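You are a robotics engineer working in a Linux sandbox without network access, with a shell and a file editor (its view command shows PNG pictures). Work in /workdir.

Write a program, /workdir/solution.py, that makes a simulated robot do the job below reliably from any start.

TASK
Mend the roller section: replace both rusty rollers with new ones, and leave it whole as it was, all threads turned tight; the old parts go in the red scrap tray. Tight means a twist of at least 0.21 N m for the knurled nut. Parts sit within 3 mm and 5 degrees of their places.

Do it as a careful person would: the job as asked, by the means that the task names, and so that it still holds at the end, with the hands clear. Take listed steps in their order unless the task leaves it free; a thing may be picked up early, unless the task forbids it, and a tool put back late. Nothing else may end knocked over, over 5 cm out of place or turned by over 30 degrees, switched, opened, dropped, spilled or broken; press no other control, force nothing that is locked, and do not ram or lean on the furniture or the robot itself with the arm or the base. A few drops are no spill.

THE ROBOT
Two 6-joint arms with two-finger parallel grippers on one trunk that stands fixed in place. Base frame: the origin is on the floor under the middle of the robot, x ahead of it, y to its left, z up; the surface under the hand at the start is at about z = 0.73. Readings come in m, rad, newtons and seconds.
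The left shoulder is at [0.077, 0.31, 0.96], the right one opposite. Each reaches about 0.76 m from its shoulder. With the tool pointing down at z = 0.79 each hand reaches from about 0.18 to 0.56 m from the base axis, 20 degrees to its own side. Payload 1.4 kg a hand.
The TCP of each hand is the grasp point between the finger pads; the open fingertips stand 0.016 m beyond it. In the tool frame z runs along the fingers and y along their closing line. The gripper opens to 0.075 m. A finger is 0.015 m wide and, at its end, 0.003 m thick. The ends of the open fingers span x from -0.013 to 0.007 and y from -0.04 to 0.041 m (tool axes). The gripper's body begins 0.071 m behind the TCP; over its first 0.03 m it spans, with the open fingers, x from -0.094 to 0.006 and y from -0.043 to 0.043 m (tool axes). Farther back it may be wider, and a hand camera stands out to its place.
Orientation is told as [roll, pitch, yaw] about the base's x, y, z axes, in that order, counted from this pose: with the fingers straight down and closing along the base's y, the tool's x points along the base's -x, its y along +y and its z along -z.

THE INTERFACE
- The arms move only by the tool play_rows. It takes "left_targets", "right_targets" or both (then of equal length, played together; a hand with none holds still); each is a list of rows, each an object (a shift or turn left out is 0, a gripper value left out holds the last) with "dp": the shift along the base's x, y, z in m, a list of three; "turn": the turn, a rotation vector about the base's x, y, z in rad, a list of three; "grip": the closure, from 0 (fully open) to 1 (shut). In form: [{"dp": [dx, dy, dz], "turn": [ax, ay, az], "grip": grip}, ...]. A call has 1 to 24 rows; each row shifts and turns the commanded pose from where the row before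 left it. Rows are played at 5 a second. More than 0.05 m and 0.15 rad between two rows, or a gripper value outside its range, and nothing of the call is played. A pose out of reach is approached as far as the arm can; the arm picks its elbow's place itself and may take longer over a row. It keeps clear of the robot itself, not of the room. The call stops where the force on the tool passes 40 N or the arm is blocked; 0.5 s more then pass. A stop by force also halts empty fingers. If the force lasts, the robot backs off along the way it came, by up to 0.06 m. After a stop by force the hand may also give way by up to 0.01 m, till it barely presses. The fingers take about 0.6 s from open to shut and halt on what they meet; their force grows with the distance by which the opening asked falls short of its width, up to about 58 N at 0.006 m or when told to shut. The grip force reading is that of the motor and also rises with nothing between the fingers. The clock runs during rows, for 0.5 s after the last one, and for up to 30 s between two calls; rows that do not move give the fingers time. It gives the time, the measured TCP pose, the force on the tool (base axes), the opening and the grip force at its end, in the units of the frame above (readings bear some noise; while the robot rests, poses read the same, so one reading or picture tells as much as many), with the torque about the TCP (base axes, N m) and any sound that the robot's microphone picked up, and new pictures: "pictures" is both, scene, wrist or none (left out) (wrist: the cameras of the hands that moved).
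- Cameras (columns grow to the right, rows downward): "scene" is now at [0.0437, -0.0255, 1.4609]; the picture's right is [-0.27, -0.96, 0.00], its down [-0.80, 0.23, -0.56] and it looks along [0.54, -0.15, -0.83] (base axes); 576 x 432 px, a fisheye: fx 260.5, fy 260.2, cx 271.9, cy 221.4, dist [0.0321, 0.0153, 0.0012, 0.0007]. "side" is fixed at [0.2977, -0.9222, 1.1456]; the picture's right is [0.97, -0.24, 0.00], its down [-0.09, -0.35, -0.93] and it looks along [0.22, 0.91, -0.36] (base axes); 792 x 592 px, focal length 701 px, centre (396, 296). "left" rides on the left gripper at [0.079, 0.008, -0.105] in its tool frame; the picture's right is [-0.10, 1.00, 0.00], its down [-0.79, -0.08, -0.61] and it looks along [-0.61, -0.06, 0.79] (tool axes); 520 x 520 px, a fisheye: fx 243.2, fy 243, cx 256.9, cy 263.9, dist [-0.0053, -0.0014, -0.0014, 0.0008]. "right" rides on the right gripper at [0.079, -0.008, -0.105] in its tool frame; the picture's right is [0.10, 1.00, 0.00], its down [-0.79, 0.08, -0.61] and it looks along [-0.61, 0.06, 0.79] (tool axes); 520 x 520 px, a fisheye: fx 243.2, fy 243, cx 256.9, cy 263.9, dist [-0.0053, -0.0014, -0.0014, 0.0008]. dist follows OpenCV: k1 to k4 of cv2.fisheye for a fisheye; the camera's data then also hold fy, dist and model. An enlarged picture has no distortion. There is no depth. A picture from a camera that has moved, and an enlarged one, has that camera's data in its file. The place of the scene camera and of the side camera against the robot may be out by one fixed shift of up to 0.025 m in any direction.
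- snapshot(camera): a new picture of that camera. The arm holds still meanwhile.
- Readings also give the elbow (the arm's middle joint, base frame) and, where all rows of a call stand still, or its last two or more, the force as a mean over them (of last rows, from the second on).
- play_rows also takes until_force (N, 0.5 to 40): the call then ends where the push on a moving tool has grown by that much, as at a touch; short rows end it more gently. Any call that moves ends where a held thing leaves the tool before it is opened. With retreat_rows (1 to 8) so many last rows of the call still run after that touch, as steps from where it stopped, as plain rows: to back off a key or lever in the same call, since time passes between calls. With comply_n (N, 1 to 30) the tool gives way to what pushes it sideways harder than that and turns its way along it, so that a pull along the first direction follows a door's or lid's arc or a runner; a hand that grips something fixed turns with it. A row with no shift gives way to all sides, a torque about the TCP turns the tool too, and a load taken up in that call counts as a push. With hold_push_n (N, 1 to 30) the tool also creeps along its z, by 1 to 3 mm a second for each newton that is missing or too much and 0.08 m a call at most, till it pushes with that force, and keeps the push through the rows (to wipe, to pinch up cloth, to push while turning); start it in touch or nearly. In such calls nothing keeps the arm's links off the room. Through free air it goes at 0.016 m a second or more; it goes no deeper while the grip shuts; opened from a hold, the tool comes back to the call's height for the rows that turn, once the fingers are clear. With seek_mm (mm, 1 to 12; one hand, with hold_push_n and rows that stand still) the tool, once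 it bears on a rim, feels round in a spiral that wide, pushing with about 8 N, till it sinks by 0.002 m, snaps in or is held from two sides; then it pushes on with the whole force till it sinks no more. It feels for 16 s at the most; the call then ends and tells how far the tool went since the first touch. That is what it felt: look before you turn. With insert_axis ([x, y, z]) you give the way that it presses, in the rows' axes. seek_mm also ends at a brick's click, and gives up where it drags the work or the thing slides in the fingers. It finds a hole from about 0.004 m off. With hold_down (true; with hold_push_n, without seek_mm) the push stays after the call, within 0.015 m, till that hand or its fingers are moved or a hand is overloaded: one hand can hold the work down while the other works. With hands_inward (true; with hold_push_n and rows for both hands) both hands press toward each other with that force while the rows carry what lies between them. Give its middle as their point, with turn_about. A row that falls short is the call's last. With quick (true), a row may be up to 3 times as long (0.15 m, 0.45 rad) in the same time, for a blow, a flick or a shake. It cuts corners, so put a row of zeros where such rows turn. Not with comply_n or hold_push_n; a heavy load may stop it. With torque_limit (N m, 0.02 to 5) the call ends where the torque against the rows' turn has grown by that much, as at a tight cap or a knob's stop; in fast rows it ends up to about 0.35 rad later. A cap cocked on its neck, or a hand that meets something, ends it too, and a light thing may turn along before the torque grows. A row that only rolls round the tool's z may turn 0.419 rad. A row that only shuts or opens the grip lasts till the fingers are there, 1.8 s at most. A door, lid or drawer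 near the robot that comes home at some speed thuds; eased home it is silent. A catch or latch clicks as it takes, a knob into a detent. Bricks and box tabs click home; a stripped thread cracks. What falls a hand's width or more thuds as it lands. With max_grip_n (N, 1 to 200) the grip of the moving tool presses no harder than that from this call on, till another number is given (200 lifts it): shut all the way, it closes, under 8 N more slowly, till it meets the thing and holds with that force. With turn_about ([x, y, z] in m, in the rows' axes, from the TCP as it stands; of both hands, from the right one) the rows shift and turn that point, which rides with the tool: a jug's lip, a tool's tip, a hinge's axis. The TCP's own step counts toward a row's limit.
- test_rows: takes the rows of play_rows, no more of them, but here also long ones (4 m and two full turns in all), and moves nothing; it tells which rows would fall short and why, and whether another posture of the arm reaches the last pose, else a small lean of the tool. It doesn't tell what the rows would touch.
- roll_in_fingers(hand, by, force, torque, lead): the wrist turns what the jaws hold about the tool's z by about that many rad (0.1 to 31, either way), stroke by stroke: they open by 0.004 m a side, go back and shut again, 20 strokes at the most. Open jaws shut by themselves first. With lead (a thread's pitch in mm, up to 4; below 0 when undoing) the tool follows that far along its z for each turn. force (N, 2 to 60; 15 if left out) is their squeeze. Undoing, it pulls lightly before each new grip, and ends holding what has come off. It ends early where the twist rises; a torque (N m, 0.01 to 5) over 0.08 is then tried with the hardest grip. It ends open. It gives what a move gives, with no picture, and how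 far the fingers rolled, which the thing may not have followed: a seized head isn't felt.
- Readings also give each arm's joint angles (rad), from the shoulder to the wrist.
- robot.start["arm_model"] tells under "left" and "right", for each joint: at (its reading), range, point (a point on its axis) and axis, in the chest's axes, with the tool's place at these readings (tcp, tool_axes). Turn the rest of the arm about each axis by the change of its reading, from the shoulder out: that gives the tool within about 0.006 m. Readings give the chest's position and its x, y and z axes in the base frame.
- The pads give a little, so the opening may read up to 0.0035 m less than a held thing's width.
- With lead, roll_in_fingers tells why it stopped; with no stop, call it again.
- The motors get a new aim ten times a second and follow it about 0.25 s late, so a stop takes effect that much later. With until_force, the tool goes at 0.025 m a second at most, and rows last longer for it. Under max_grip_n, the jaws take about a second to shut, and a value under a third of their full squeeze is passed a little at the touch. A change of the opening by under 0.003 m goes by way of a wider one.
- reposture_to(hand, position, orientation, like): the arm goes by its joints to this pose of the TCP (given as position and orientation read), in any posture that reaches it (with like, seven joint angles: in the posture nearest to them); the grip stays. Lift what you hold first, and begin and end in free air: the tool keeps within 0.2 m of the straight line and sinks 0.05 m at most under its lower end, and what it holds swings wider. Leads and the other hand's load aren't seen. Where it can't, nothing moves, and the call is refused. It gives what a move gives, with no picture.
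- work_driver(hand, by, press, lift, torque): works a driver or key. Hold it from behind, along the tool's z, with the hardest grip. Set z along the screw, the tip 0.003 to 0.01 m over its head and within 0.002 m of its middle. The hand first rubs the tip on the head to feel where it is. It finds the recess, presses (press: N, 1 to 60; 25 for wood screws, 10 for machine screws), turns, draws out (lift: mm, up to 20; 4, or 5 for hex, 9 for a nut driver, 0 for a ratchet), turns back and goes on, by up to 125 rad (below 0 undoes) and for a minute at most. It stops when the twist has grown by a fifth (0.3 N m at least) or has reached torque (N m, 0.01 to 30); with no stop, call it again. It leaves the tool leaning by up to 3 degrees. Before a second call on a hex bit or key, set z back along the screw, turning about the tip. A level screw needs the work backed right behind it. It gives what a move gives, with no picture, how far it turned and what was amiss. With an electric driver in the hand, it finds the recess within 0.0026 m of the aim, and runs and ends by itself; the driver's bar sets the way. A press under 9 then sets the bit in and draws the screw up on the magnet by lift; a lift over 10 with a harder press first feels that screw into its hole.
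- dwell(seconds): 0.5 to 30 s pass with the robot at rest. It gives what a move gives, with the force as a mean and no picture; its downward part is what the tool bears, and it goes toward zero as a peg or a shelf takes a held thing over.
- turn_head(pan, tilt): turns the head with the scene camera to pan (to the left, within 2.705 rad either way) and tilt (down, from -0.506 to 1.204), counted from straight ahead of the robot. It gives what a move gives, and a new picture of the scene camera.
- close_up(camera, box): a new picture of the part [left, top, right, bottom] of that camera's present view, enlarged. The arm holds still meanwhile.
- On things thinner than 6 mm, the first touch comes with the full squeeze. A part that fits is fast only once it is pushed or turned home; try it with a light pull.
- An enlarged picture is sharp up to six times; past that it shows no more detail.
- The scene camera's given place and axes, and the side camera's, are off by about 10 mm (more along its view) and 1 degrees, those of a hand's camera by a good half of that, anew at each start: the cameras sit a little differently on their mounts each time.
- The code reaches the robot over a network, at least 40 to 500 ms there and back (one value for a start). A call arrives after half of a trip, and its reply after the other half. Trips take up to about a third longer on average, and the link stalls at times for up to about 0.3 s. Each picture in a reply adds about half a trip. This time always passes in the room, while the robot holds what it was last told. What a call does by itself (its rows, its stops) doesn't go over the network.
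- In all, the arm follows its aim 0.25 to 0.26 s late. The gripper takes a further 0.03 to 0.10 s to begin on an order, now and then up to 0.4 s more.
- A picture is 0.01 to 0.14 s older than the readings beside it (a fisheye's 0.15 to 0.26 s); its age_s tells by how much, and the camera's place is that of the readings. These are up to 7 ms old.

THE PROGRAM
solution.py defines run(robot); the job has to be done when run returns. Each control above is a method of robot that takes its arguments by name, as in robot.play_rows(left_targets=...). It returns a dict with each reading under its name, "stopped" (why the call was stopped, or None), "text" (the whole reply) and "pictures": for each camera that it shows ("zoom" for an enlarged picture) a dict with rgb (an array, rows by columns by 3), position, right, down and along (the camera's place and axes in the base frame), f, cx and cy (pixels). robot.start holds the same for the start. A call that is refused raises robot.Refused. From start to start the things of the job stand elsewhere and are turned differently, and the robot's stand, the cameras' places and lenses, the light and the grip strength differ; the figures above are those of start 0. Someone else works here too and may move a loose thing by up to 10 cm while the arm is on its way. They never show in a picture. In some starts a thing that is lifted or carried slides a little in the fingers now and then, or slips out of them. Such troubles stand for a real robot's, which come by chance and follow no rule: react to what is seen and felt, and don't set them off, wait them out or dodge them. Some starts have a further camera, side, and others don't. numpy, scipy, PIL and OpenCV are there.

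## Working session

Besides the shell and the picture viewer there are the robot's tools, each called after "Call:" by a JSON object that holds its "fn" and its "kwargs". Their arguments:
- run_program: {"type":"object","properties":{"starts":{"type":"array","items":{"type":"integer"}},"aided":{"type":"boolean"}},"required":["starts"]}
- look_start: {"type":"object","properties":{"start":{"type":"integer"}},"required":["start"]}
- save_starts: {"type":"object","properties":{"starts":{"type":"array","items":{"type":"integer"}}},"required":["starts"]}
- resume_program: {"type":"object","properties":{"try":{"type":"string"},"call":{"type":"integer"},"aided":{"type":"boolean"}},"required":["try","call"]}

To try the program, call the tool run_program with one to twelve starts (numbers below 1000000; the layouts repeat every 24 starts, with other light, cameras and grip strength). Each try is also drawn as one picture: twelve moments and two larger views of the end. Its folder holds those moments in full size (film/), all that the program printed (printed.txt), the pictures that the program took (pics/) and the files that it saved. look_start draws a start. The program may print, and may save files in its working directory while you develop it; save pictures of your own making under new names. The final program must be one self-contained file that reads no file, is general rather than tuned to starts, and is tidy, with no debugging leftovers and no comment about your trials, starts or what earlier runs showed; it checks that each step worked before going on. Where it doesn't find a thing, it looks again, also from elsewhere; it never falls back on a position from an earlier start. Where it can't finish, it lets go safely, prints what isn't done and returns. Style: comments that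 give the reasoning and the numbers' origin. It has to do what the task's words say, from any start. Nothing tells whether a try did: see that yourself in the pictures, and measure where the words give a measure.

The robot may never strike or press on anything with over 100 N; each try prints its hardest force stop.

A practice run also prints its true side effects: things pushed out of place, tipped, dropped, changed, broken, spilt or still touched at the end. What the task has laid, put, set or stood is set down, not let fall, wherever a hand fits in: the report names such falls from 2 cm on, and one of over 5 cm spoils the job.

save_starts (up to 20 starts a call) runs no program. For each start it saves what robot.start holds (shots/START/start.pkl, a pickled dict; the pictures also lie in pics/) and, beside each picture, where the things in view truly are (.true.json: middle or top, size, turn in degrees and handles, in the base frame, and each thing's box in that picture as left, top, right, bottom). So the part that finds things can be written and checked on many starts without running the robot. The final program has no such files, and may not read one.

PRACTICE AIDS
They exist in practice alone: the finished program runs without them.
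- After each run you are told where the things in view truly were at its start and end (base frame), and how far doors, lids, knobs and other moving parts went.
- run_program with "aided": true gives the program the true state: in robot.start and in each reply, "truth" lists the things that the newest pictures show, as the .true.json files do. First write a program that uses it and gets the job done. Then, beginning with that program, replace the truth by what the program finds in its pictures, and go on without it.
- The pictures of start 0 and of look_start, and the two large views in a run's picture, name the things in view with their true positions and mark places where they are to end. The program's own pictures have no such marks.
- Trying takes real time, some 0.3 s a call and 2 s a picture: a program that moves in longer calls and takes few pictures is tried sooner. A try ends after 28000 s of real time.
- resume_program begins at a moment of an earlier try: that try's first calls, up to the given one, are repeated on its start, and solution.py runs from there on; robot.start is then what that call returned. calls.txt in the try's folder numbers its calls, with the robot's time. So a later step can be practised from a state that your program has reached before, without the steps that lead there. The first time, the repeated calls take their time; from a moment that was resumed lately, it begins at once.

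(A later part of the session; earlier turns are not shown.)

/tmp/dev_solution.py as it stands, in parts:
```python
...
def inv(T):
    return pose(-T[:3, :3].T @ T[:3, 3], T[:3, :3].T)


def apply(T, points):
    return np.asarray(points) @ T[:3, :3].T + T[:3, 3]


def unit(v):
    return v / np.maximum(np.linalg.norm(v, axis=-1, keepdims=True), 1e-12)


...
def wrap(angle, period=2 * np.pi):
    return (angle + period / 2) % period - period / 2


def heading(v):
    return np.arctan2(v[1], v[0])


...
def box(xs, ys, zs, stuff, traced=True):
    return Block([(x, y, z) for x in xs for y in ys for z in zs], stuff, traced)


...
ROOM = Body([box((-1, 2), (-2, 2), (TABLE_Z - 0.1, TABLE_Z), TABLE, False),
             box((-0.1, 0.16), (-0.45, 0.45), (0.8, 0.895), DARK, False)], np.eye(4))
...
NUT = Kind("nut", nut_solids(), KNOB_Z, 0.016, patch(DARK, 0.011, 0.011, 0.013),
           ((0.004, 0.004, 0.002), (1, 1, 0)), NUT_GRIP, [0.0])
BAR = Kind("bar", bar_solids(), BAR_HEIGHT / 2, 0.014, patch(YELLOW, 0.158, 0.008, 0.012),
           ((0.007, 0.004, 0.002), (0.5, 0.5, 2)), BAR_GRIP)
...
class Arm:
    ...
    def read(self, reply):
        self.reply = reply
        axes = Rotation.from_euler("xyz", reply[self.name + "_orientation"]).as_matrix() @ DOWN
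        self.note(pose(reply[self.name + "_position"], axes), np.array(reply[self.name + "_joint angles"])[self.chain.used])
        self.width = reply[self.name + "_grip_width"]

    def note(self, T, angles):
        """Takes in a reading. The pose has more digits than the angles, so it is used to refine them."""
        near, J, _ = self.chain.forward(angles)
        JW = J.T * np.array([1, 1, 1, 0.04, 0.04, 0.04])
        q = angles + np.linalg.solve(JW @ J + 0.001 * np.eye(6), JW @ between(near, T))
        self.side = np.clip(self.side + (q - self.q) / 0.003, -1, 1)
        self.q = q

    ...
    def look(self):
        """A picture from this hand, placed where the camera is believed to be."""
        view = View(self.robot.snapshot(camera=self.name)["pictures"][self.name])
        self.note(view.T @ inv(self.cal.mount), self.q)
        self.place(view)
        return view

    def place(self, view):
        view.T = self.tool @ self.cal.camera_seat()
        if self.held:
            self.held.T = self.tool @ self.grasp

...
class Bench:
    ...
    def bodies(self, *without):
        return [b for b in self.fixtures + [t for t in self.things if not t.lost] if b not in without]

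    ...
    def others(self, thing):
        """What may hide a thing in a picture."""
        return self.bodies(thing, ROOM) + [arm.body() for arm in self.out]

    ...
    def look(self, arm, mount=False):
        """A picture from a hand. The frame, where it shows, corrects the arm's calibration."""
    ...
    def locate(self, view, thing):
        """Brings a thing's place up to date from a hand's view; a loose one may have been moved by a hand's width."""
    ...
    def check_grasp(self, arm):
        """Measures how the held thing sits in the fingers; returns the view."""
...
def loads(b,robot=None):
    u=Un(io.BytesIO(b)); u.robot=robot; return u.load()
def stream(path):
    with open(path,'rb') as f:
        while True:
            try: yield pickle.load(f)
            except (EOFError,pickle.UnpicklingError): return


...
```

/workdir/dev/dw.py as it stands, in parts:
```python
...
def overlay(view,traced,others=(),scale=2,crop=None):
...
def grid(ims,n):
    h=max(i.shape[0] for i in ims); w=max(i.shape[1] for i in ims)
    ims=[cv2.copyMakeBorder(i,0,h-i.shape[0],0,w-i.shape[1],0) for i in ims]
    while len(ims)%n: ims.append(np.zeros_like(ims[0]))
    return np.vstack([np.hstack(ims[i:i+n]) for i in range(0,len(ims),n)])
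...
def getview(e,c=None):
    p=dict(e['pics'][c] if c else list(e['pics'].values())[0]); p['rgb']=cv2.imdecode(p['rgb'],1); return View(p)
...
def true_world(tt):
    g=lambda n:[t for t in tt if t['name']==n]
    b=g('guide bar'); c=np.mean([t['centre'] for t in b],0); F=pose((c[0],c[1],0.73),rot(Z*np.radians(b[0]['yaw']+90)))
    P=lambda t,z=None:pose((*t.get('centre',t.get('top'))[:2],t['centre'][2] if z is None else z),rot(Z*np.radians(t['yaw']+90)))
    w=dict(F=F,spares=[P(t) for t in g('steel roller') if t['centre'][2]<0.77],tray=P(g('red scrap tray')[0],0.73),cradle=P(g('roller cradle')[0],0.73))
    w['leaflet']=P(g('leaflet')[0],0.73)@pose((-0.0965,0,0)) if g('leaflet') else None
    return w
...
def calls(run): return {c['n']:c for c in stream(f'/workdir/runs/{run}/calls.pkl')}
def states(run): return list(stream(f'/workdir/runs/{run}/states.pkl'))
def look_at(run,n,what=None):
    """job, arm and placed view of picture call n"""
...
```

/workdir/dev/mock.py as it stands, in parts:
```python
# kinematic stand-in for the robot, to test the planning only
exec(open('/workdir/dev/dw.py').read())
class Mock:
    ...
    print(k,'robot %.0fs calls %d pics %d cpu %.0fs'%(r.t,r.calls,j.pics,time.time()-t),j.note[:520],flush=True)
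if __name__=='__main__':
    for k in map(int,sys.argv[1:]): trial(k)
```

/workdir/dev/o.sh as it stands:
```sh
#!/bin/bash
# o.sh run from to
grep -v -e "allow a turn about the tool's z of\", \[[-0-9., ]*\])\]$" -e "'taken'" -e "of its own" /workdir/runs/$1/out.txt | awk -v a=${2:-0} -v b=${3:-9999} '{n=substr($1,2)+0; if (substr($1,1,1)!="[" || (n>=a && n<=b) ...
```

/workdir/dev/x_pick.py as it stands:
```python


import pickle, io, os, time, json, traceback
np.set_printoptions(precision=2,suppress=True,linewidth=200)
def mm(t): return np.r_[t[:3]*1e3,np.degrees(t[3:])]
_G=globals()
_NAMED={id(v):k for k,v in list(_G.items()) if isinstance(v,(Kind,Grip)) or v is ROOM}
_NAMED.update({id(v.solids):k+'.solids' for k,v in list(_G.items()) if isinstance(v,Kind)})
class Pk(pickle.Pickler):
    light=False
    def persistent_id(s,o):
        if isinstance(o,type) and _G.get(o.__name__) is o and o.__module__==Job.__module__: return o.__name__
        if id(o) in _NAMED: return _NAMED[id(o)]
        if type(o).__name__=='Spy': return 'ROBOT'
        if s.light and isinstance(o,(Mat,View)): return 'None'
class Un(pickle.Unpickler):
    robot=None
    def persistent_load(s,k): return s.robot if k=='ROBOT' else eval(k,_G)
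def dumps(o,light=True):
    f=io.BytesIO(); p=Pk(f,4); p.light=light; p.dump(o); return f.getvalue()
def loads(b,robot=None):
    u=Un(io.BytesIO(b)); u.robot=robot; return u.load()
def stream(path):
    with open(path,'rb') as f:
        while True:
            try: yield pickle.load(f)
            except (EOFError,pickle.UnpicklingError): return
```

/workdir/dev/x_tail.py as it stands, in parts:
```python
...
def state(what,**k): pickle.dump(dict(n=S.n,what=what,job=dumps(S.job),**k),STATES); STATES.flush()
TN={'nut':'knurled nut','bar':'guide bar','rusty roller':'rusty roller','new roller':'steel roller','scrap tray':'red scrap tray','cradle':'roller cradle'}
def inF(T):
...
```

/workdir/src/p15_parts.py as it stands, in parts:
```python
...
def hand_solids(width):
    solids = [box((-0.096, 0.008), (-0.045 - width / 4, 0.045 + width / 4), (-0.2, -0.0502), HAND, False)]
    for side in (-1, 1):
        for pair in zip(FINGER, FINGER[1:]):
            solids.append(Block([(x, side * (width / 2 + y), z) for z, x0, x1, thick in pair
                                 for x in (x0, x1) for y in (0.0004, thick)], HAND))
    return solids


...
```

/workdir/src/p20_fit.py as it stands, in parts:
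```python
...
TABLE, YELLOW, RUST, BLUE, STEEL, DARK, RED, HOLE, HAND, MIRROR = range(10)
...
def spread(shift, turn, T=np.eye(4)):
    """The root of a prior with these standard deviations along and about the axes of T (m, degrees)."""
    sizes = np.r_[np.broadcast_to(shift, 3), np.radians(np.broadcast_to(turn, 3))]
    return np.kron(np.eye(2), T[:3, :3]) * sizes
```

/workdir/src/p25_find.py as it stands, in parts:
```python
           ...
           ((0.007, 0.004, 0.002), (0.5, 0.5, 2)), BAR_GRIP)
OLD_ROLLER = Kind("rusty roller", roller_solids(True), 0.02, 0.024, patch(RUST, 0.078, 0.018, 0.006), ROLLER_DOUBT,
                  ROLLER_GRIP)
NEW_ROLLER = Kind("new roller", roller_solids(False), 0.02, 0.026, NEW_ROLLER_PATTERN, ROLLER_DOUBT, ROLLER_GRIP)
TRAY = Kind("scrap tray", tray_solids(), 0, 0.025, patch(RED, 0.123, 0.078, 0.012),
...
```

View /tmp/o.png

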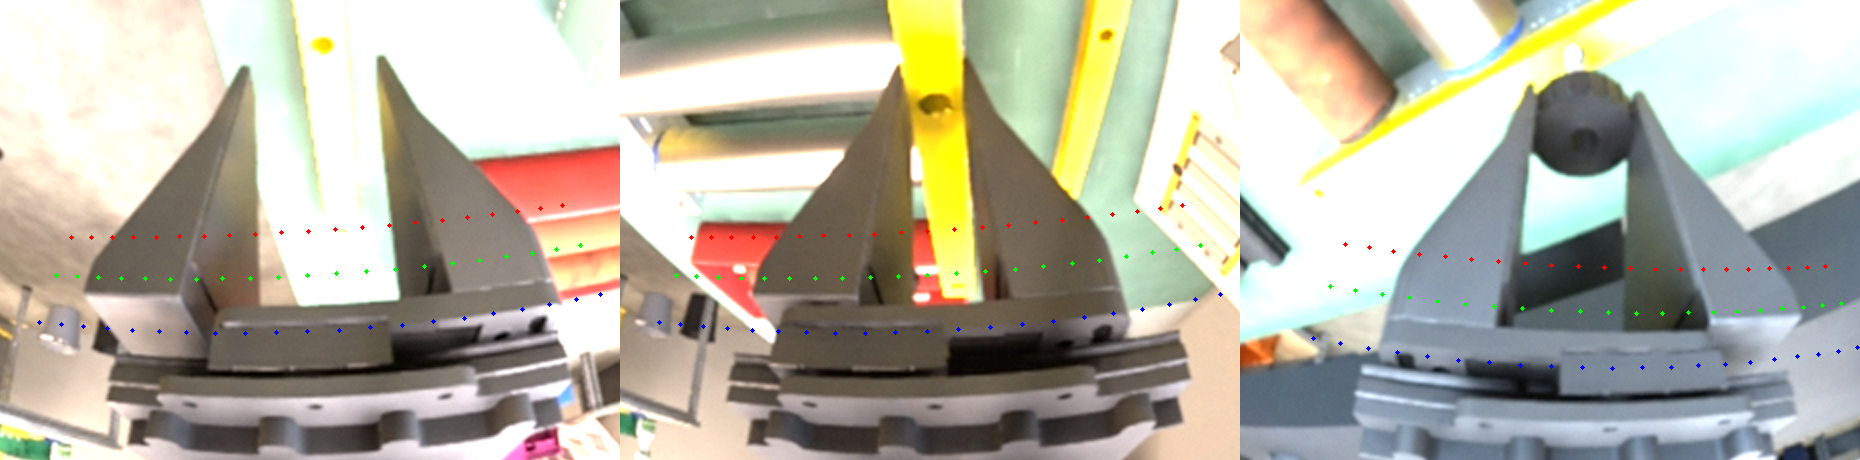

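```bash
cd /workdir; python3 - <<'E'
p='src/p15_parts.py'; s=open(p).read()
s=s.replace('''(-0.2, -0.0502), HAND, False)]
    for side in (-1, 1):
''','''(-0.2, -0.064), HAND, False)]
    for side in (-1, 1):
        solids.append(box((-0.06, 0.008), (side * width / 2, side * (width / 2 + 0.025)), (-0.064, -0.0502), HAND, False))
''')
open(p,'w').write(s)
E
cat > dev/t_fit.py <<'E'
exec(open('/workdir/dev/dw.py').read())
TN={'nut':'knurled nut','bar':'guide bar','rusty roller':'rusty roller','new roller':'steel roller','scrap tray':'red scrap tray','cradle':'roller cradle'}
def err(job,F,thing,truth):
    T=F@inv(job.frame.T)@thing.T
    c=[t for t in truth if t['name']==TN[thing.kind.name] and 'centre' in t]
    if not c: return np.full(4,np.nan)
    t=min(c,key=lambda t:np.linalg.norm(T[:3,3]-t['centre'])); e=T[:3,3]-t['centre']
    if thing.kind is NUT: e-=0.0035*T[:3,2]; return np.r_[e@F[:3,:3]*1e3,np.degrees(np.arccos(min(1,T[2,2])))-t['tilt']]
    x=unit(T[:3,0]*(1,1,0)); return np.r_[e@np.column_stack([x,np.cross(Z,x),Z])*1e3,np.degrees(wrap(heading(T[:3,0])-np.radians(t['yaw']+90*(thing.kind is not BAR)),np.pi))]
def cases(run):
    C=calls(run); S_=states(run); F=[c['F'] for c in stream(f'/workdir/runs/{run}/check.pkl')][-1]
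    for a,b in zip(S_,S_[1:]):
        if a['what']=='look' and b['what']!='look' and b['n']==a['n']+1:
            job=loads(a['job']); arm=[x for x in job.arms if x.name==a['arm']][0]; v=getview(C[b['n']]); after=loads(b['job'])
            arm.look=lambda arm=arm,v=v: (arm.note(v.T@inv(arm.cal.mount),arm.q),arm.place(v),v)[2]
            i=job.things.index(arm.held) if arm.held else int(np.argmax([np.abs(x.T-y.T).max() for x,y in zip(job.things,after.things)]))
            yield b['n'],b['what'],job,arm,v,job.things[i],after.things[i],F,C[b['n']]['r'].get('truth',[])
if __name__=='__main__':
  for run in sys.argv[2:]:
    last=None;cnt=0
    for n,what,job,arm,v,t,old,F,truth in cases(run):
        if not t.kind.name.startswith(sys.argv[1]): continue
        cnt=cnt+1 if what==last else 0; last=what
        if cnt>2: continue
        e0=err(job,F,old,truth); sh=[]
        _f=fit
        def fit(*a,**k): r=_f(*a,**k); sh.append(r[1]); return r
        try:
            for _ in range(2):
                if what=='grasp': job.check_grasp(arm)
                else: job.locate(job.look(arm),t)
        except Setback as e: print(e)
        fit=_f
        print(run[4:],n,what,t.kind.name[:5],'P' if v.placed else '-','%.2f'%sh[-1],'old',e0.round(1),'new',err(job,F,t,truth).round(1))
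E
python3 dev/t_fit.py bar 012_start10 012_start1 012_start4 | cut -c1-120 | awk 'NR<36'
```

```text
start10 117 grasp bar - 0.97 old [3.7 1.4 1.8 0.1] new [-7.5 -0.2  5.1 -3.4]
start10 120 grasp bar P 0.96 old [ 4.6  1.   2.4 -0.1] new [-3.4  1.5  3.6 -4.1]
start10 124 grasp bar P 0.97 old [ 8.4 -0.5  2.8  0.2] new [-0.9  0.   4.3 -3.9]
start10 129 located bar P 0.92 old [ 4.6 -1.2  2.2  0.1] new [-2.9 -0.8 -2.  -4.5]
start10 138 grasp bar - 0.97 old [ 2.4  1.4  0.  -0.1] new [-5.8  1.5  0.7 -5.2]
start10 140 grasp bar - 0.88 old [ 0.1 -0.8  0.6 -0.1] new [-14.8  -6.9   4.   -5. ]
start10 142 grasp bar - 0.93 old [ 0.8 -1.   1.  -0.1] new [-14.1  -7.1   4.4  -5. ]
start10 147 located bar - 0.92 old [-1.9 -0.7  2.9  0.2] new [-16.2  -7.9   3.2  -4.7]
start10 344 located bar - 0.98 old [4.9 0.3 3.  0. ] new [-15.   -8.5   4.4  -5. ]
start10 346 located bar - 0.92 old [ 2.  -0.4  4.1  0.1] new [-15.5  -7.5   4.6  -4.9]
start10 351 grasp bar - 0.97 old [ 2.  -1.   2.9  0. ] new [-14.2  -6.5   5.4  -5.2]
start10 353 grasp bar - 0.97 old [ 1.   0.2  2.4 -0.3] new [-9.4 -1.2  1.2 -5.7]
start10 357 grasp bar - 0.96 old [ 3.8 -1.   3.1 -0. ] new [-6.6 -2.1  2.5 -5.3]
start1 105 grasp bar - 0.76 old [ 0.6  0.6 -0.4 -0. ] new [ -9.  -10.8  -0.2   0.2]
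start1 107 grasp bar - 0.92 old [ 0.2  0.2 -0.3  0.2] new [ -7.1 -12.4  -1.4   0.6]
start1 112 located bar - 0.74 old [-0.9  1.2 -1.4  0.3] new [ -9.7 -13.   -1.2   0.4]
start1 121 grasp bar - 0.92 old [-0.8  2.2 -0.5  0.1] new [-18.3  -5.6  -2.3   0.4]
start1 123 grasp bar - 0.93 old [-1.5  1.5 -1.   0.1] new [-20.   -6.5  -2.5   0.3]
start1 128 located bar P 0.80 old [ 0.8  0.4 -0.1  0.1] new [ -0.6 -11.8  -0.    0.2]
start4 177 grasp bar - 0.96 old [ 0.1 -0.2  0.8  0.1] new [15.9  3.8  2.1  3.4]
start4 179 grasp bar - 0.96 old [-0.8  0.7  0.3  0.3] new [14.9  5.4  2.8  3.6]
start4 181 grasp bar P 0.92 old [-1.9  0.5  0.8  0. ] new [14.8  6.7  1.5  3.2]
start4 186 located bar - 0.93 old [-2.7  0.2  1.8  0. ] new [16.7  2.9  2.2  3.3]
start4 199 located bar P 0.89 old [-8.2  1.8  7.1  0. ] new [5.  0.5 6.5 3.4]
start4 201 located bar - 0.88 old [-4.9  1.7  6.4  0. ] new [5.6 0.8 6.8 3.7]
```

```bash
cd /workdir; sed -i 's/arm.look=lambda arm=arm,v=v: (arm.note(v.T@inv(arm.cal.mount),arm.q)/arm.look=lambda arm=arm,v=v,T=v.T: (arm.note(T@inv(arm.cal.mount),arm.q)/' dev/t_fit.py; python3 dev/t_fit.py bar 012_start10 012_start1 012_start4 | cut -c1-120 | awk 'NR<36'
```

```text
start10 117 grasp bar P 0.96 old [3.7 1.4 1.8 0.1] new [1.8 1.2 0.  0.3]
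start10 120 grasp bar P 0.97 old [ 4.6  1.   2.4 -0.1] new [ 2.7  0.7  1.5 -0. ]
start10 124 grasp bar P 0.97 old [ 8.4 -0.5  2.8  0.2] new [ 4.7 -0.8  2.1  0.2]
start10 129 located bar P 0.89 old [ 4.6 -1.2  2.2  0.1] new [ 1.4 -1.5  0.4  0. ]
start10 138 grasp bar P 0.97 old [ 2.4  1.4  0.  -0.1] new [ 2.   0.9 -0.   0. ]
start10 140 grasp bar P 0.88 old [ 0.1 -0.8  0.6 -0.1] new [-0.4 -0.8  0.3 -0.1]
start10 142 grasp bar P 0.93 old [ 0.8 -1.   1.  -0.1] new [ 0.2 -0.9  0.5 -0.1]
start10 147 located bar P 0.90 old [-1.9 -0.7  2.9  0.2] new [-1.5 -0.5 -0.   0.2]
start10 344 located bar P 0.97 old [4.9 0.3 3.  0. ] new [ 1.2  0.3  1.3 -0. ]
start10 346 located bar P 0.90 old [ 2.  -0.4  4.1  0.1] new [-0.8 -0.1  1.4  0.1]
start10 351 grasp bar P 0.97 old [ 2.  -1.   2.9  0. ] new [-0.4 -0.3  1.5 -0.2]
start10 353 grasp bar P 0.97 old [ 1.   0.2  2.4 -0.3] new [-1.2  0.5 -0.1 -0.4]
start10 357 grasp bar P 0.96 old [ 3.8 -1.   3.1 -0. ] new [ 1.7 -0.7  1.1 -0.1]
start1 105 grasp bar P 0.80 old [ 0.6  0.6 -0.4 -0. ] new [ 0.5  0.6 -0.7 -0.1]
start1 107 grasp bar P 0.92 old [ 0.2  0.2 -0.3  0.2] new [ 0.3  0.3 -1.3  0.2]
start1 112 located bar P 0.59 old [-0.9  1.2 -1.4  0.3] new [-0.2  0.7 -0.7  0.2]
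start1 121 grasp bar P 0.92 old [-0.8  2.2 -0.5  0.1] new [-0.7  2.2 -0.9  0.1]
start1 123 grasp bar P 0.93 old [-1.5  1.5 -1.   0.1] new [-1.1  1.2 -0.6  0.1]
start1 128 located bar P 0.96 old [ 0.8  0.4 -0.1  0.1] new [0.3 0.1 0.3 0.1]
start4 177 grasp bar P 0.98 old [ 0.1 -0.2  0.8  0.1] new [ 0.9 -0.2 -0.1  0.1]
start4 179 grasp bar P 0.96 old [-0.8  0.7  0.3  0.3] new [-0.5  0.6 -0.1  0.3]
start4 181 grasp bar P 0.91 old [-1.9  0.5  0.8  0. ] new [-1.   0.6  0.2  0. ]
start4 186 located bar P 1.00 old [-2.7  0.2  1.8  0. ] new [-0.1  0.4 -0.2  0. ]
start4 199 located bar P 0.93 old [-8.2  1.8  7.1  0. ] new [-7.   1.6  6.   0. ]
start4 201 located bar P 0.89 old [-4.9  1.7  6.4  0. ] new [-4.1  1.1  4.9  0. ]
```

```bash
cd /workdir; python3 dev/t_fit.py nut 012_start10 012_start1 012_start4 012_start0 | cut -c1-120 | awk 'NR%3!=0' | head -32; python3 dev/t_fit.py rusty 012_start10 012_start1 | cut -c1-120 | awk 'NR%2==0'| head -12;  python3 dev/t_fit.py new 012_start10 012_start1 | cut -c1-120 | head -22
```

```text
start10 27 located nut P 0.75 old [ 0.  -0.4  0.2  0. ] new [-0.1 -0.4  0.4  0. ]
start10 52 grasp nut P 0.94 old [ 0.2 -0.4 -1.1  1. ] new [-0.2 -1.2  0.6  0.6]
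start10 60 located nut P 0.86 old [1.3 0.9 2.3 0.2] new [0.4 0.3 1.6 0.3]
start10 63 located nut P 0.80 old [-0.1  0.1  0.7  0. ] new [-0.2 -0.1  0.6  0. ]
start10 90 grasp nut P 0.94 old [ 0.5  1.  -0.2 -0.7] new [ 0.4  0.8  0.3 -0.5]
start10 93 grasp nut P 1.00 old [ 1.7  0.6 -0.3  0.2] new [1.2 0.7 0.3 0.9]
start1 26 located nut P 0.55 old [ 0.  -0.   0.5  0. ] new [ 0.2 -0.2  0.4  0. ]
start1 53 grasp nut P 0.97 old [-1.2 -0.7 -1.8  1.7] new [-0.2 -0.9 -0.2  0.9]
start1 60 located nut P 0.82 old [-1.4  1.4 -3.5  0.2] new [-0.7  1.1 -2.5  0.2]
start1 63 located nut P 0.85 old [ 0.1 -0.2 -0.6  0. ] new [ 0.2 -0.3 -0.1  0. ]
start1 91 grasp nut P 0.94 old [-0.3  0.3 -1.5 -2.2] new [ 0.1  0.5 -1.1 -1.7]
start1 93 grasp nut P 0.94 old [ 0.1  1.1 -1.4 -2.9] new [ 0.4  1.1 -0.9 -2. ]
start4 27 located nut P 0.60 old [-0.   0.1  1.1  0. ] new [-0.2  0.2  1.3  0. ]
start4 54 grasp nut P 1.00 old [-0.7 -0.3 -0.9  0.1] new [-0.  -0.4  0.2  0.9]
start4 59 grasp nut P 0.76 old [-0.3 -1.5 -1.7 -0.8] new [-0.4 -1.1 -1.3 -0.6]
start4 64 located nut P 0.78 old [-0.7 -1.4 -0.5  0.1] new [-0.7 -0.9  0.4  0.1]
start4 153 grasp nut P 0.96 old [-1.8 -2.1  1.2  1.3] new [-2.  -2.4  1.3  1. ]
start4 156 grasp nut P 0.93 old [-3.8 -1.   1.9 -1.5] new [-4.1 -1.4  2.  -1.3]
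start4 167 located nut P 0.76 old [-5.3  0.2  2.6  0.5] new [-3.6 -0.1  2.   0.4]
start0 26 located nut P 0.67 old [-0.   0.1  1.   0. ] new [-0.2  0.1  1.3  0. ]
start0 55 grasp nut P 0.94 old [-0.7  0.1 -0.1 -0.1] new [-0.5 -0.5  0.7 -0.4]
start0 57 grasp nut P 0.97 old [ 0.5  0.2 -0.8 -0.6] new [ 0.5 -0.2  0.2 -0.7]
start0 64 located nut P 0.85 old [-0.1  0.1  0.5  0. ] new [-0.1  0.1  0.6  0. ]
start0 114 grasp nut P 0.94 old [ 1.9  6.6 -3.5  3. ] new [ 0.9  5.3 -2.5  4.8]
start10 208 grasp rusty P 0.82 old [ 1.3  0.9 -0.7  0.4] new [ 1.5  1.5 -1.4  0.5]
start10 217 located rusty P 0.76 old [ 1.8  3.2 -1.3  0.2] new [ 1.8  3.1 -1.   0.3]
start10 228 grasp rusty P 0.72 old [ 0.7  1.6 -0.4 -0.2] new [ 0.9  1.7 -0.5 -0.3]
start10 237 located rusty P 0.81 old [ 0.2  0.8 -2.2 -0.5] new [ 0.1  1.5 -1.8 -0.4]
start10 245 grasp rusty P 0.77 old [ 1.2  1.7 -0.1  0.7] new [ 1.2  1.7 -0.7  0.6]
start10 250 grasp rusty P 0.67 old [ 1.3  2.8 -0.7  0.4] new [ 1.4  2.5 -1.3  0.4]
start10 259 located rusty P 0.78 old [ 0.3  1.7 -1.7 -0.3] new [ 0.1  1.6 -1.5 -0.3]
start10 267 grasp rusty - 0.80 old [ 1.3 -0.9 -0.1  0.7] new [ 0.9 -0.7 -1.1  0.8]
start10 280 located rusty - 0.75 old [ 1.1  1.1 -0.8  0.1] new [ 1.2  0.9 -0.6  0.3]
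start1 141 grasp rusty P 0.68 old [ 1.4 -1.   0.2 -0.3] new [ 0.9 -1.3  0.  -0.2]
start1 148 located rusty P 0.57 old [ 0.7 -3.2 -0.6 -0.3] new [ 0.5 -3.8 -1.4 -0.4]
start1 161 grasp rusty P 0.75 old [ 1.4 -2.5 -0.2 -0.2] new [ 1.6 -3.   0.6 -0.2]Traceback (most recent call last):
  File "/workdir/dev/t_fit.py", line 31, in <module>
    else: job.locate(job.look(arm),t)
          ~~~~~~~~~~^^^^^^^^^^^^^^^^^
  File "/workdir/src/p58_bench.py", line 181, in locate
    elif thing.seated or not self.spot(thing, [view], thing.T[:3, 3], 0.28):
                             ~~~~~~~~~^^^^^^^^^^^^^^^^^^^^^^^^^^^^^^^^^^^^^
  File "/workdir/src/p58_bench.py", line 128, in spot
    T = hunt(views, thing.kind, known, beneath, centre, half, self.mat)
  File "/workdir/src/p25_find.py", line 160, in hunt
    if score < 0.2 or not seeing or not mat.holds(T[:3, 3]):
                                        ^^^^^^^^^
AttributeError: 'NoneType' object has no attribute 'holds'
```

```bash
cd /workdir; cat dev/x_pick.py; cat > dev/t_map.py <<'E'
exec(open('/workdir/dev/dw.py').read())
def load_job(run,step):
    c=[c for c in stream(f'/workdir/runs/{run}/check.pkl') if c['step']==step][0]; job=loads(c['job']); job.mat=loads(open(f'/workdir/runs/{run}/mat.pkl','rb').read()); return job
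def draw(job,extra=()):
    m=job.mat; k=2; im=cv2.resize(cv2.cvtColor(((m.space>0)*110).astype(np.uint8),cv2.COLOR_GRAY2BGR),None,fx=k,fy=k,interpolation=0)
    px=lambda p:((np.asarray(p)[...,:2]-m.points[0,0,:2])/m.cell*k).astype(np.int32)
    for b in job.bodies(ROOM)+list(job.reserved.values())+list(extra):
        col=(0,255,255) if b in job.reserved.values() else (255,255,255)
        c=apply(b.T,[(x,y,0) for x,y in ((b.low[0],b.low[1]),(b.high[0],b.low[1]),(b.high[0],b.high[1]),(b.low[0],b.high[1]))]); cv2.polylines(im,[px(c)],True,col)
    for a in job.arms:
        for r in (0,0.16,0.47): cv2.circle(im,tuple(px(a.chain.base).tolist()),int(r/m.cell*k)+2,(0,0,255))
    return np.ascontiguousarray(im.transpose(1,0,2)[::-1,::-1])[90:570]
if __name__=='__main__':
    cv2.imwrite('/tmp/o.png',grid([draw(load_job(r,8)) for r in sys.argv[1:]],2))
E
python3 dev/t_map.py 012_start10 012_start4 012_start0 012_start1
```

```text
import pickle, io, os, time, json, traceback
np.set_printoptions(precision=2,suppress=True,linewidth=200)
def mm(t): return np.r_[t[:3]*1e3,np.degrees(t[3:])]
_G=globals()
_NAMED={id(v):k for k,v in list(_G.items()) if isinstance(v,(Kind,Grip)) or v is ROOM}
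_NAMED.update({id(v.solids):k+'.solids' for k,v in list(_G.items()) if isinstance(v,Kind)})
class Pk(pickle.Pickler):
    light=False
    def persistent_id(s,o):
        if isinstance(o,type) and _G.get(o.__name__) is o and o.__module__==Job.__module__: return o.__name__
        if id(o) in _NAMED: return _NAMED[id(o)]
        if type(o).__name__=='Spy': return 'ROBOT'
        if s.light and isinstance(o,(Mat,View)): return 'None'
class Un(pickle.Unpickler):
    robot=None
    def persistent_load(s,k): return s.robot if k=='ROBOT' else eval(k,_G)
def dumps(o,light=True):
    f=io.BytesIO(); p=Pk(f,4); p.light=light; p.dump(o); return f.getvalue()
def loads(b,robot=None):
    u=Un(io.BytesIO(b)); u.robot=robot; return u.load()
def stream(path):
    with open(path,'rb') as f:
        while True:
            try: yield pickle.load(f)
            except (EOFError,pickle.UnpicklingError): return
```

View /tmp/o.png

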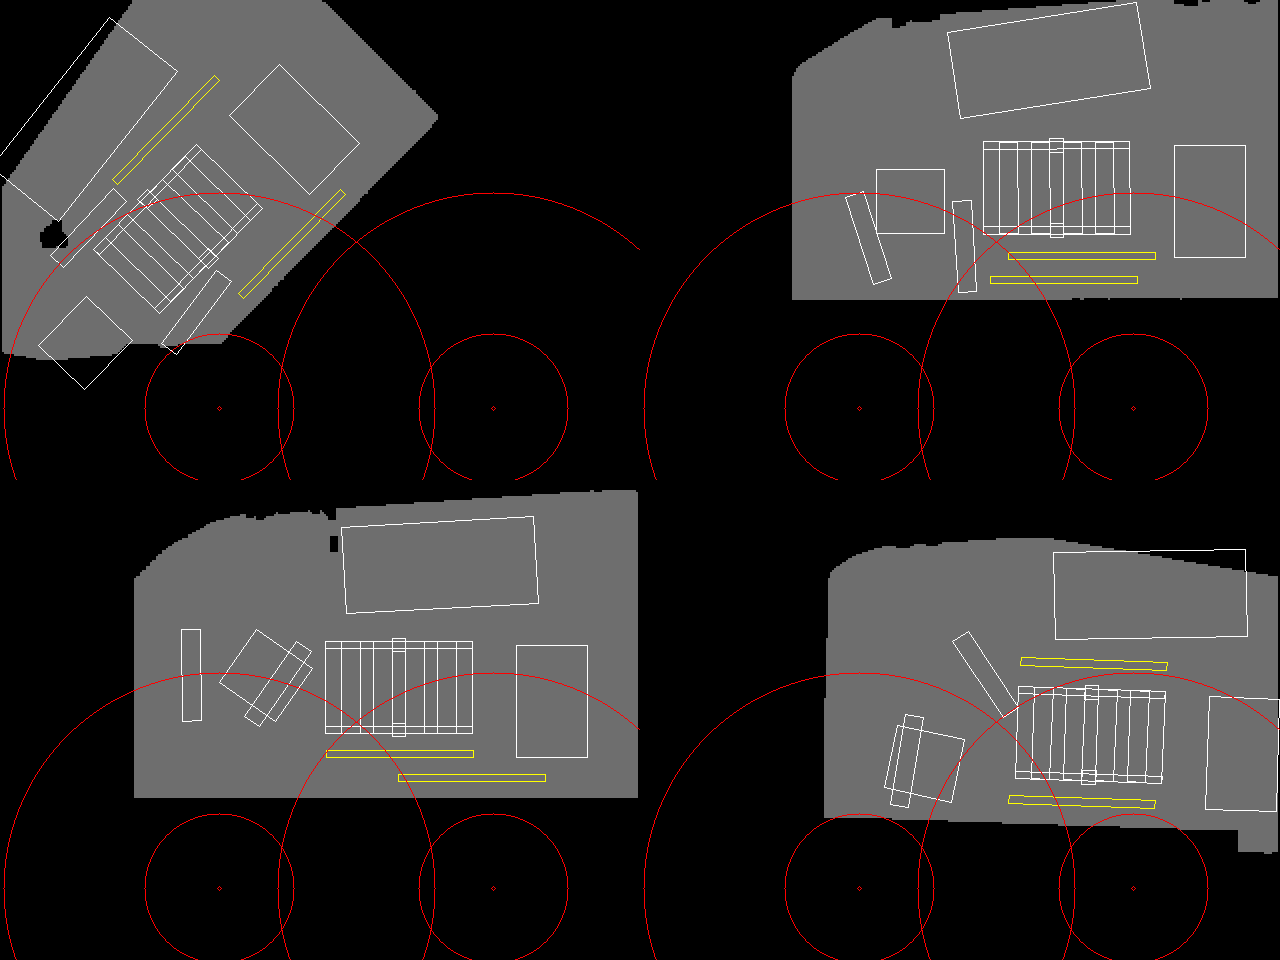

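```bash
cd /workdir; dev/o.sh 012_start1 196 999 | grep -v " look " | cut -c1-150 | head -50
```

```text
[198 541]   locate new roller 0.73 [  0.2 -34.6  44.8  -0.    0.1] moved [-1.7  0.6  0.3 -0.  -0.1 -0.1] err [-0.8  0.4  0.8] yaw -0.0 tilt(true) 2.0
[198 541] STEP 15 seat new roller cpu 72
[198 541]  plan new roller[l off3 p-0 t0]
[203 556]   locate new roller 0.85 [-68.3 401.1  25.9  -8.8  -0.3] moved [ 1.7  1.9 -2.1 -0.2 -1.3 -0.9] err [ 2.7  3.1 -2.1] yaw -0.8 tilt(true) 0.0
[203 556]   CHANGE cradle [-75.1 361.1   0.  -10.    0. ] -> [-74.8 365.1  -5.6  -8.5  -0.2] err [  1.2   3.1 -15.6] yaw -0.5 tilt(true) 0.0
[203 556]  reach False 
[203 556]  plan new roller[l off3 p-0 t0]
[205 559]   locate new roller 0.75 [-67.8 400.5  23.7  -9.   -1.8] moved [ 0.5 -0.7 -2.2 -0.3 -1.5 -0.2] err [ 3.2  2.5 -4.3] yaw -1.0 tilt(true) 0.0
[206 562]  reach True [-1.1  1.4  2.   0.1  0.1  0.3]
[209 566]   grasp new roller 0.50 w 39.3 [-67.7 402.   68.8  -9.1  -1.3] slid [-0.7  1.4 -1.2  0.   0.2  0.1] err [ 2.3  3.  -2.2] yaw -0.1 tilt(true)
[211 571]   grasp new roller 0.51 w 39.3 [ -0.6 111.3 101.8   3.1  -1.6] slid [ -0.6  -0.7 -12.1  -0.   -3.2  -1.8] err [1.4 4.3 8.8] yaw 2.1 tilt(tru
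[211 571]   CHANGE nut [-75.4 225.4  10.  -66.4   0.1] -> [ -8.2 214.9  14.1   1.9  -0. ] err [-0.2 -0.1  4.1] yaw 0.0 tilt(true) 0.0
[211 571]  lower None [ -0.6 111.3 101.8   3.1  -1.6] F [-4.5, 4.0, -3.6]
[213 574]   grasp new roller 0.51 w 39.3 [  0.1 112.2  99.6   0.5  -3.9] slid [  0.3  -1.1 -14.8   0.   -3.7   1. ] err [ 2.1  8.2 22.6] yaw 1.5 tilt(
[215 577]   grasp new roller 0.54 w 39.3 [ -2.4 103.3  88.1  -2.2   2.1] slid [ 1.4 -0.3  0.9  0.   2.9  0.9] err [ 2.6  9.3 21.1] yaw -1.2 tilt(true)
[217 581]   grasp new roller 0.65 w 39.3 [  0.4 104.4  89.5  -0.2   0.7] slid [-0.6  0.1  0.4  0.   0.7 -0.1] err [ 2.4  8.4 21.5] yaw -1.2 tilt(true)
[221 589]   grasp new roller 0.66 w 39.3 [ -0.1 106.   90.5  -0.1   0.2] slid [ 0.1 -0.1 -1.3 -0.   0.2  0. ] err [ 1.9  9.  22.5] yaw -0.1 tilt(true)
[223 596] SETBACK the new roller did not go down into its place
[223 596]  lower failed [ 3.2 97.7 74.6 -0.4 -0.5] F [-2.8, 4.5, 13.1]
[226 602]   grasp new roller 0.69 w 39.3 [ 5.5 99.8 74.3 -0.  -0.2] slid [ 0.1  2.1 24.  -0.   0.9 -0. ] err [ 0.5 -0.2  0.3] yaw -0.0 tilt(true) 15.0
[230 612]   grasp new roller 0.68 w 39.3 [ -1.7 108.8  88.    0.1   0.2] slid [ 0.1  1.3 -4.8 -0.  -0.6 -0.1] err [0.3 2.8 5. ] yaw 0.1 tilt(true) 14.
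[234 620]   grasp new roller 0.54 w 39.3 [  0.5 108.4  95.9  -0.1   0.5] slid [ 0.3  1.7 -5.5  0.   0.7  0.1] err [ 0.5  6.4 10.9] yaw -0.1 tilt(true)
[238 628]   grasp new roller 0.61 w 39.3 [ -1.5 107.3  89.7  -0.1   0.5] slid [ 0.4 -0.  -0.3 -0.   0.1 -0. ] err [ 0.5  6.3 10.7] yaw -0.1 tilt(true)
[240 635] SETBACK the new roller did not go down into its place
[240 635]  lower failed [ 4.8 99.2 71.  -0.2 -1.6] F [-3.5, 3.2, 9.0]
[243 641]   grasp new roller 0.57 w 39.3 [ 4.5 97.8 90.6  1.9 -3.7] slid [-0.8 -3.3  5.3  0.  -3.4 -0.1] err [0.5 2.8 5.6] yaw 1.9 tilt(true) 27.0
[246 647]   grasp new roller 0.56 w 39.3 [  2.7 108.3  98.6   1.3  -1.4] slid [-0.5 -0.7 -9.7 -0.  -1.7 -0.7] err [ 2.7  6.3 15.6] yaw 1.3 tilt(true) 
[250 655]   grasp new roller 0.61 w 39.3 [ -0.8 108.3  94.5  -1.1   1.7] slid [ 1.  -0.8 -7.8 -0.   1.7  0.5] err [ 3.2  8.3 22.5] yaw -1.1 tilt(true)
[254 664]   grasp new roller 0.53 w 39.3 [  0.7 105.4  90.2  -0.2   0.5] slid [ 0.1 -0.  -0.5  0.   0.4 -0. ] err [ 2.7  8.4 22.2] yaw -0.2 tilt(true)
[256 670] SETBACK the new roller did not go down into its place
[256 670]  lower failed [ 3.3 98.  75.4 -0.2 -0.4] F [0.4, 1.9, 11.6]
[257 674]  lower False [-29.8 136.  126.9  -0.3  -0.5] F [-0.1, -0.5, -2.6]
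[257 674]  lower False [-29.8 136.  126.9  -0.3  -0.5] F [-0.1, -0.5, -2.6]
[257 674]  lower False [-29.8 136.  126.9  -0.3  -0.5] F [-0.1, -0.5, -2.6]
[257 674]  lower False [-29.8 136.  126.9  -0.3  -0.5] F [-0.1, -0.5, -2.6]
[257 674]  lower False [-29.8 136.  126.9  -0.3  -0.5] F [-0.1, -0.5, -2.6]
[257 674]  lower False [-29.8 136.  126.9  -0.3  -0.5] F [-0.1, -0.5, -2.6]
[257 674]  lower False [-29.8 136.  126.9  -0.3  -0.5] F [-0.1, -0.5, -2.6]
[257 674]  lower False [-29.8 136.  126.9  -0.3  -0.5] F [-0.1, -0.5, -2.6]
[257 674]  lower False [-29.8 136.  126.9  -0.3  -0.5] F [-0.1, -0.5, -2.6]
[257 674]  lower False [-29.8 136.  126.9  -0.3  -0.5] F [-0.1, -0.5, -2.6]
[257 674]  lower False [-29.8 136.  126.9  -0.3  -0.5] F [-0.1, -0.5, -2.6]
[257 674]  lower False [-29.8 136.  126.9  -0.3  -0.5] F [-0.1, -0.5, -2.6]
[257 674]  lower False [-29.8 136.  126.9  -0.3  -0.5] F [-0.1, -0.5, -2.6]
[257 674]  lower False [-29.8 136.  126.9  -0.3  -0.5] F [-0.1, -0.5, -2.6]
[257 674]  lower False [-29.8 136.  126.9  -0.3  -0.5] F [-0.1, -0.5, -2.6]
[257 674]  lower False [-29.8 136.  126.9  -0.3  -0.5] F [-0.1, -0.5, -2.6]
[257 674]  lower False [-29.8 136.  126.9  -0.3  -0.5] F [-0.1, -0.5, -2.6]
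[257 674]  lower False [-29.8 136.  126.9  -0.3  -0.5] F [-0.1, -0.5, -2.6]
[257 674]  lower False [-29.8 136.  126.9  -0.3  -0.5] F [-0.1, -0.5, -2.6]
```

```bash
cd /workdir; cat > /tmp/a.py <<'E'
exec(open('/workdir/dev/dw.py').read())
ims=[]
for run,n in (('012_start1',209),('012_start1',211),('012_start1',215),('012_start1',189),('012_start10',290),('012_start10',322)):
    ns=[s['n'] for s in states(run) if s['what']=='grasp' and s['n']>=n]
    job,arm,v=look_at(run,ns[0],'grasp'); b=arm.held
    ims.append(overlay(v,[b],job.others(b),2,(110,0,410,380)))
cv2.imwrite('/tmp/o.png',cv2.resize(grid(ims,3),None,fx=.85,fy=.85,interpolation=cv2.INTER_AREA))
E
python3 /tmp/a.py
```

```text
(no output)
```

View /tmp/o.png

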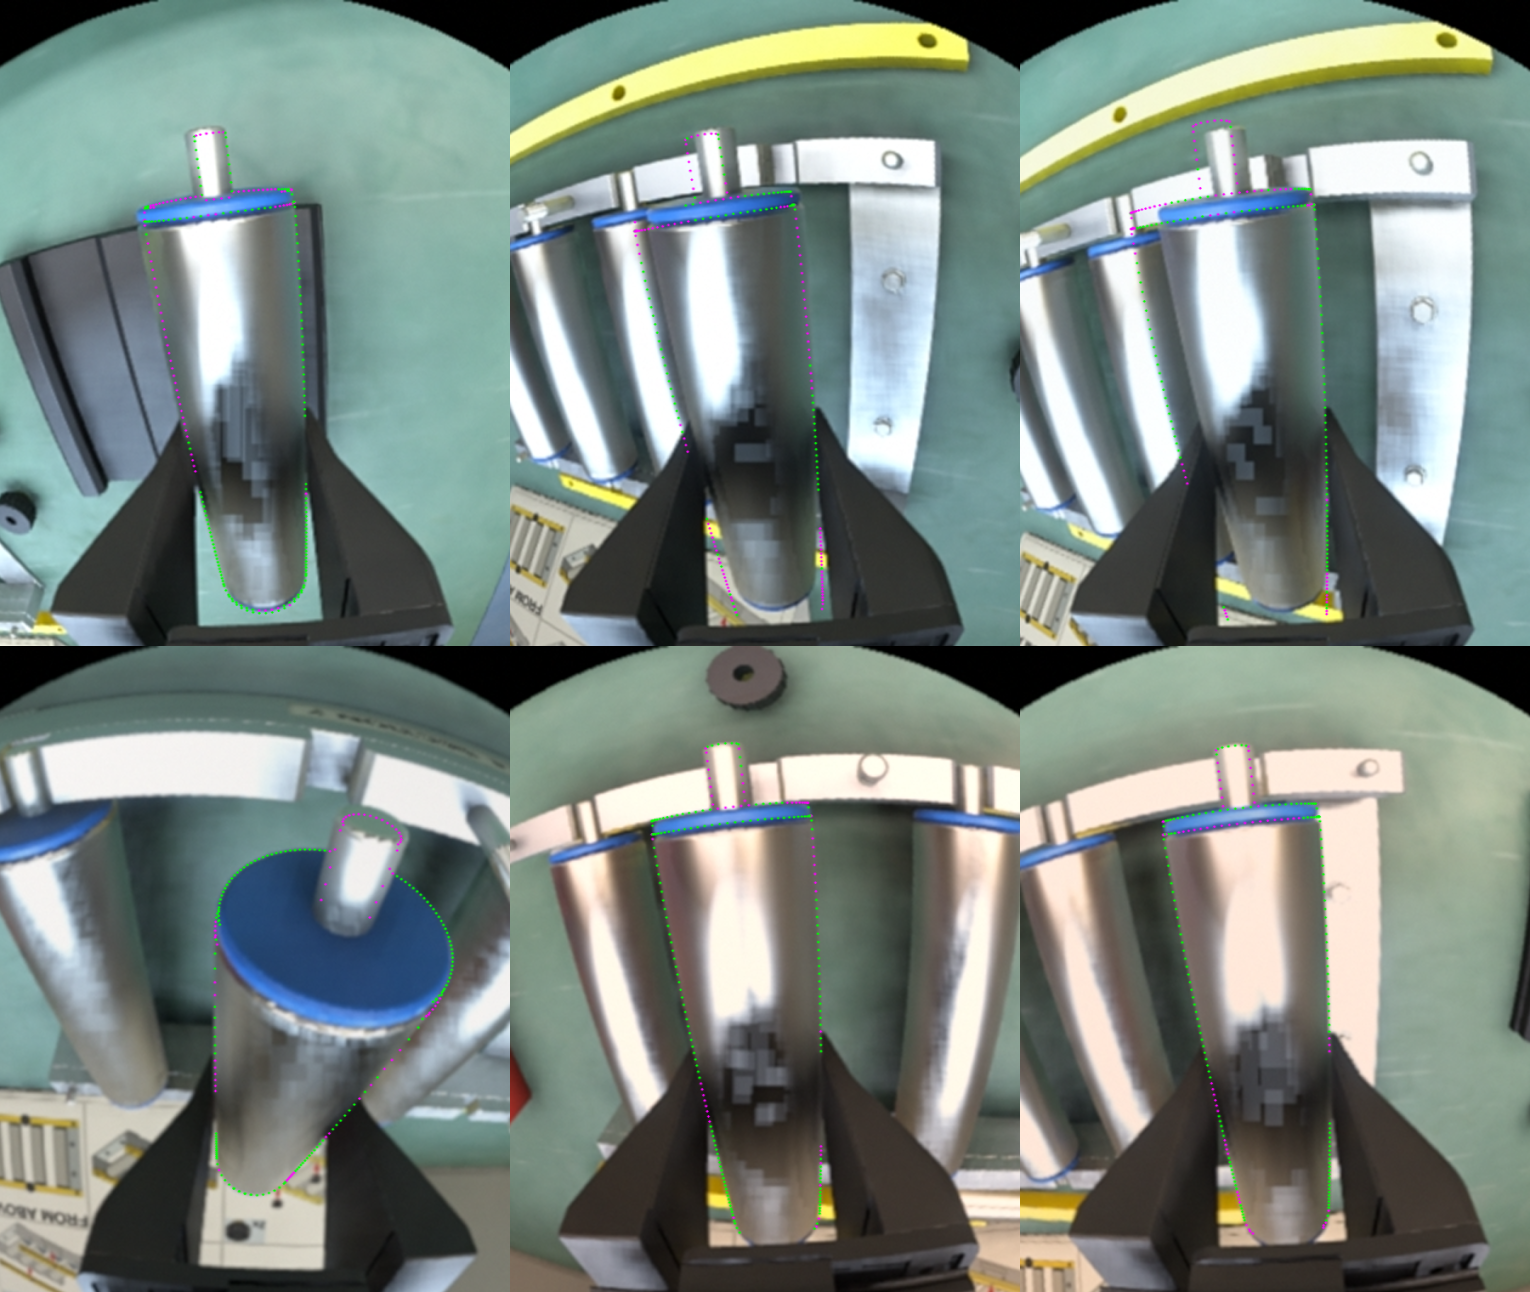

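```bash
cd /workdir; cat > /tmp/a.py <<'E'
exec(open('/workdir/dev/dw.py').read())
ims=[]
for run,n,crop in (('012_start1',209,(180,60,300,150)),('012_start10',290,(180,45,300,135)),('012_start1',189,(225,80,385,240)),('012_start10',245,(180,20,320,150))):
    ns=[s['n'] for s in states(run) if s['what']=='grasp' and s['n']>=n]
    job,arm,v=look_at(run,ns[0],'grasp'); b=arm.held
    for _ in range(2): b.T=fit(v,[b],job.others(b),b.T[:3,3],spread(0.003,2),np.zeros(6))[0]@b.T
    ims.append(overlay(v,[b],job.others(b),5 if crop[2]-crop[0]<130 else 3,crop))
cv2.imwrite('/tmp/o.png',grid(ims,2))
E
python3 /tmp/a.py
```

```text
(no output)
```

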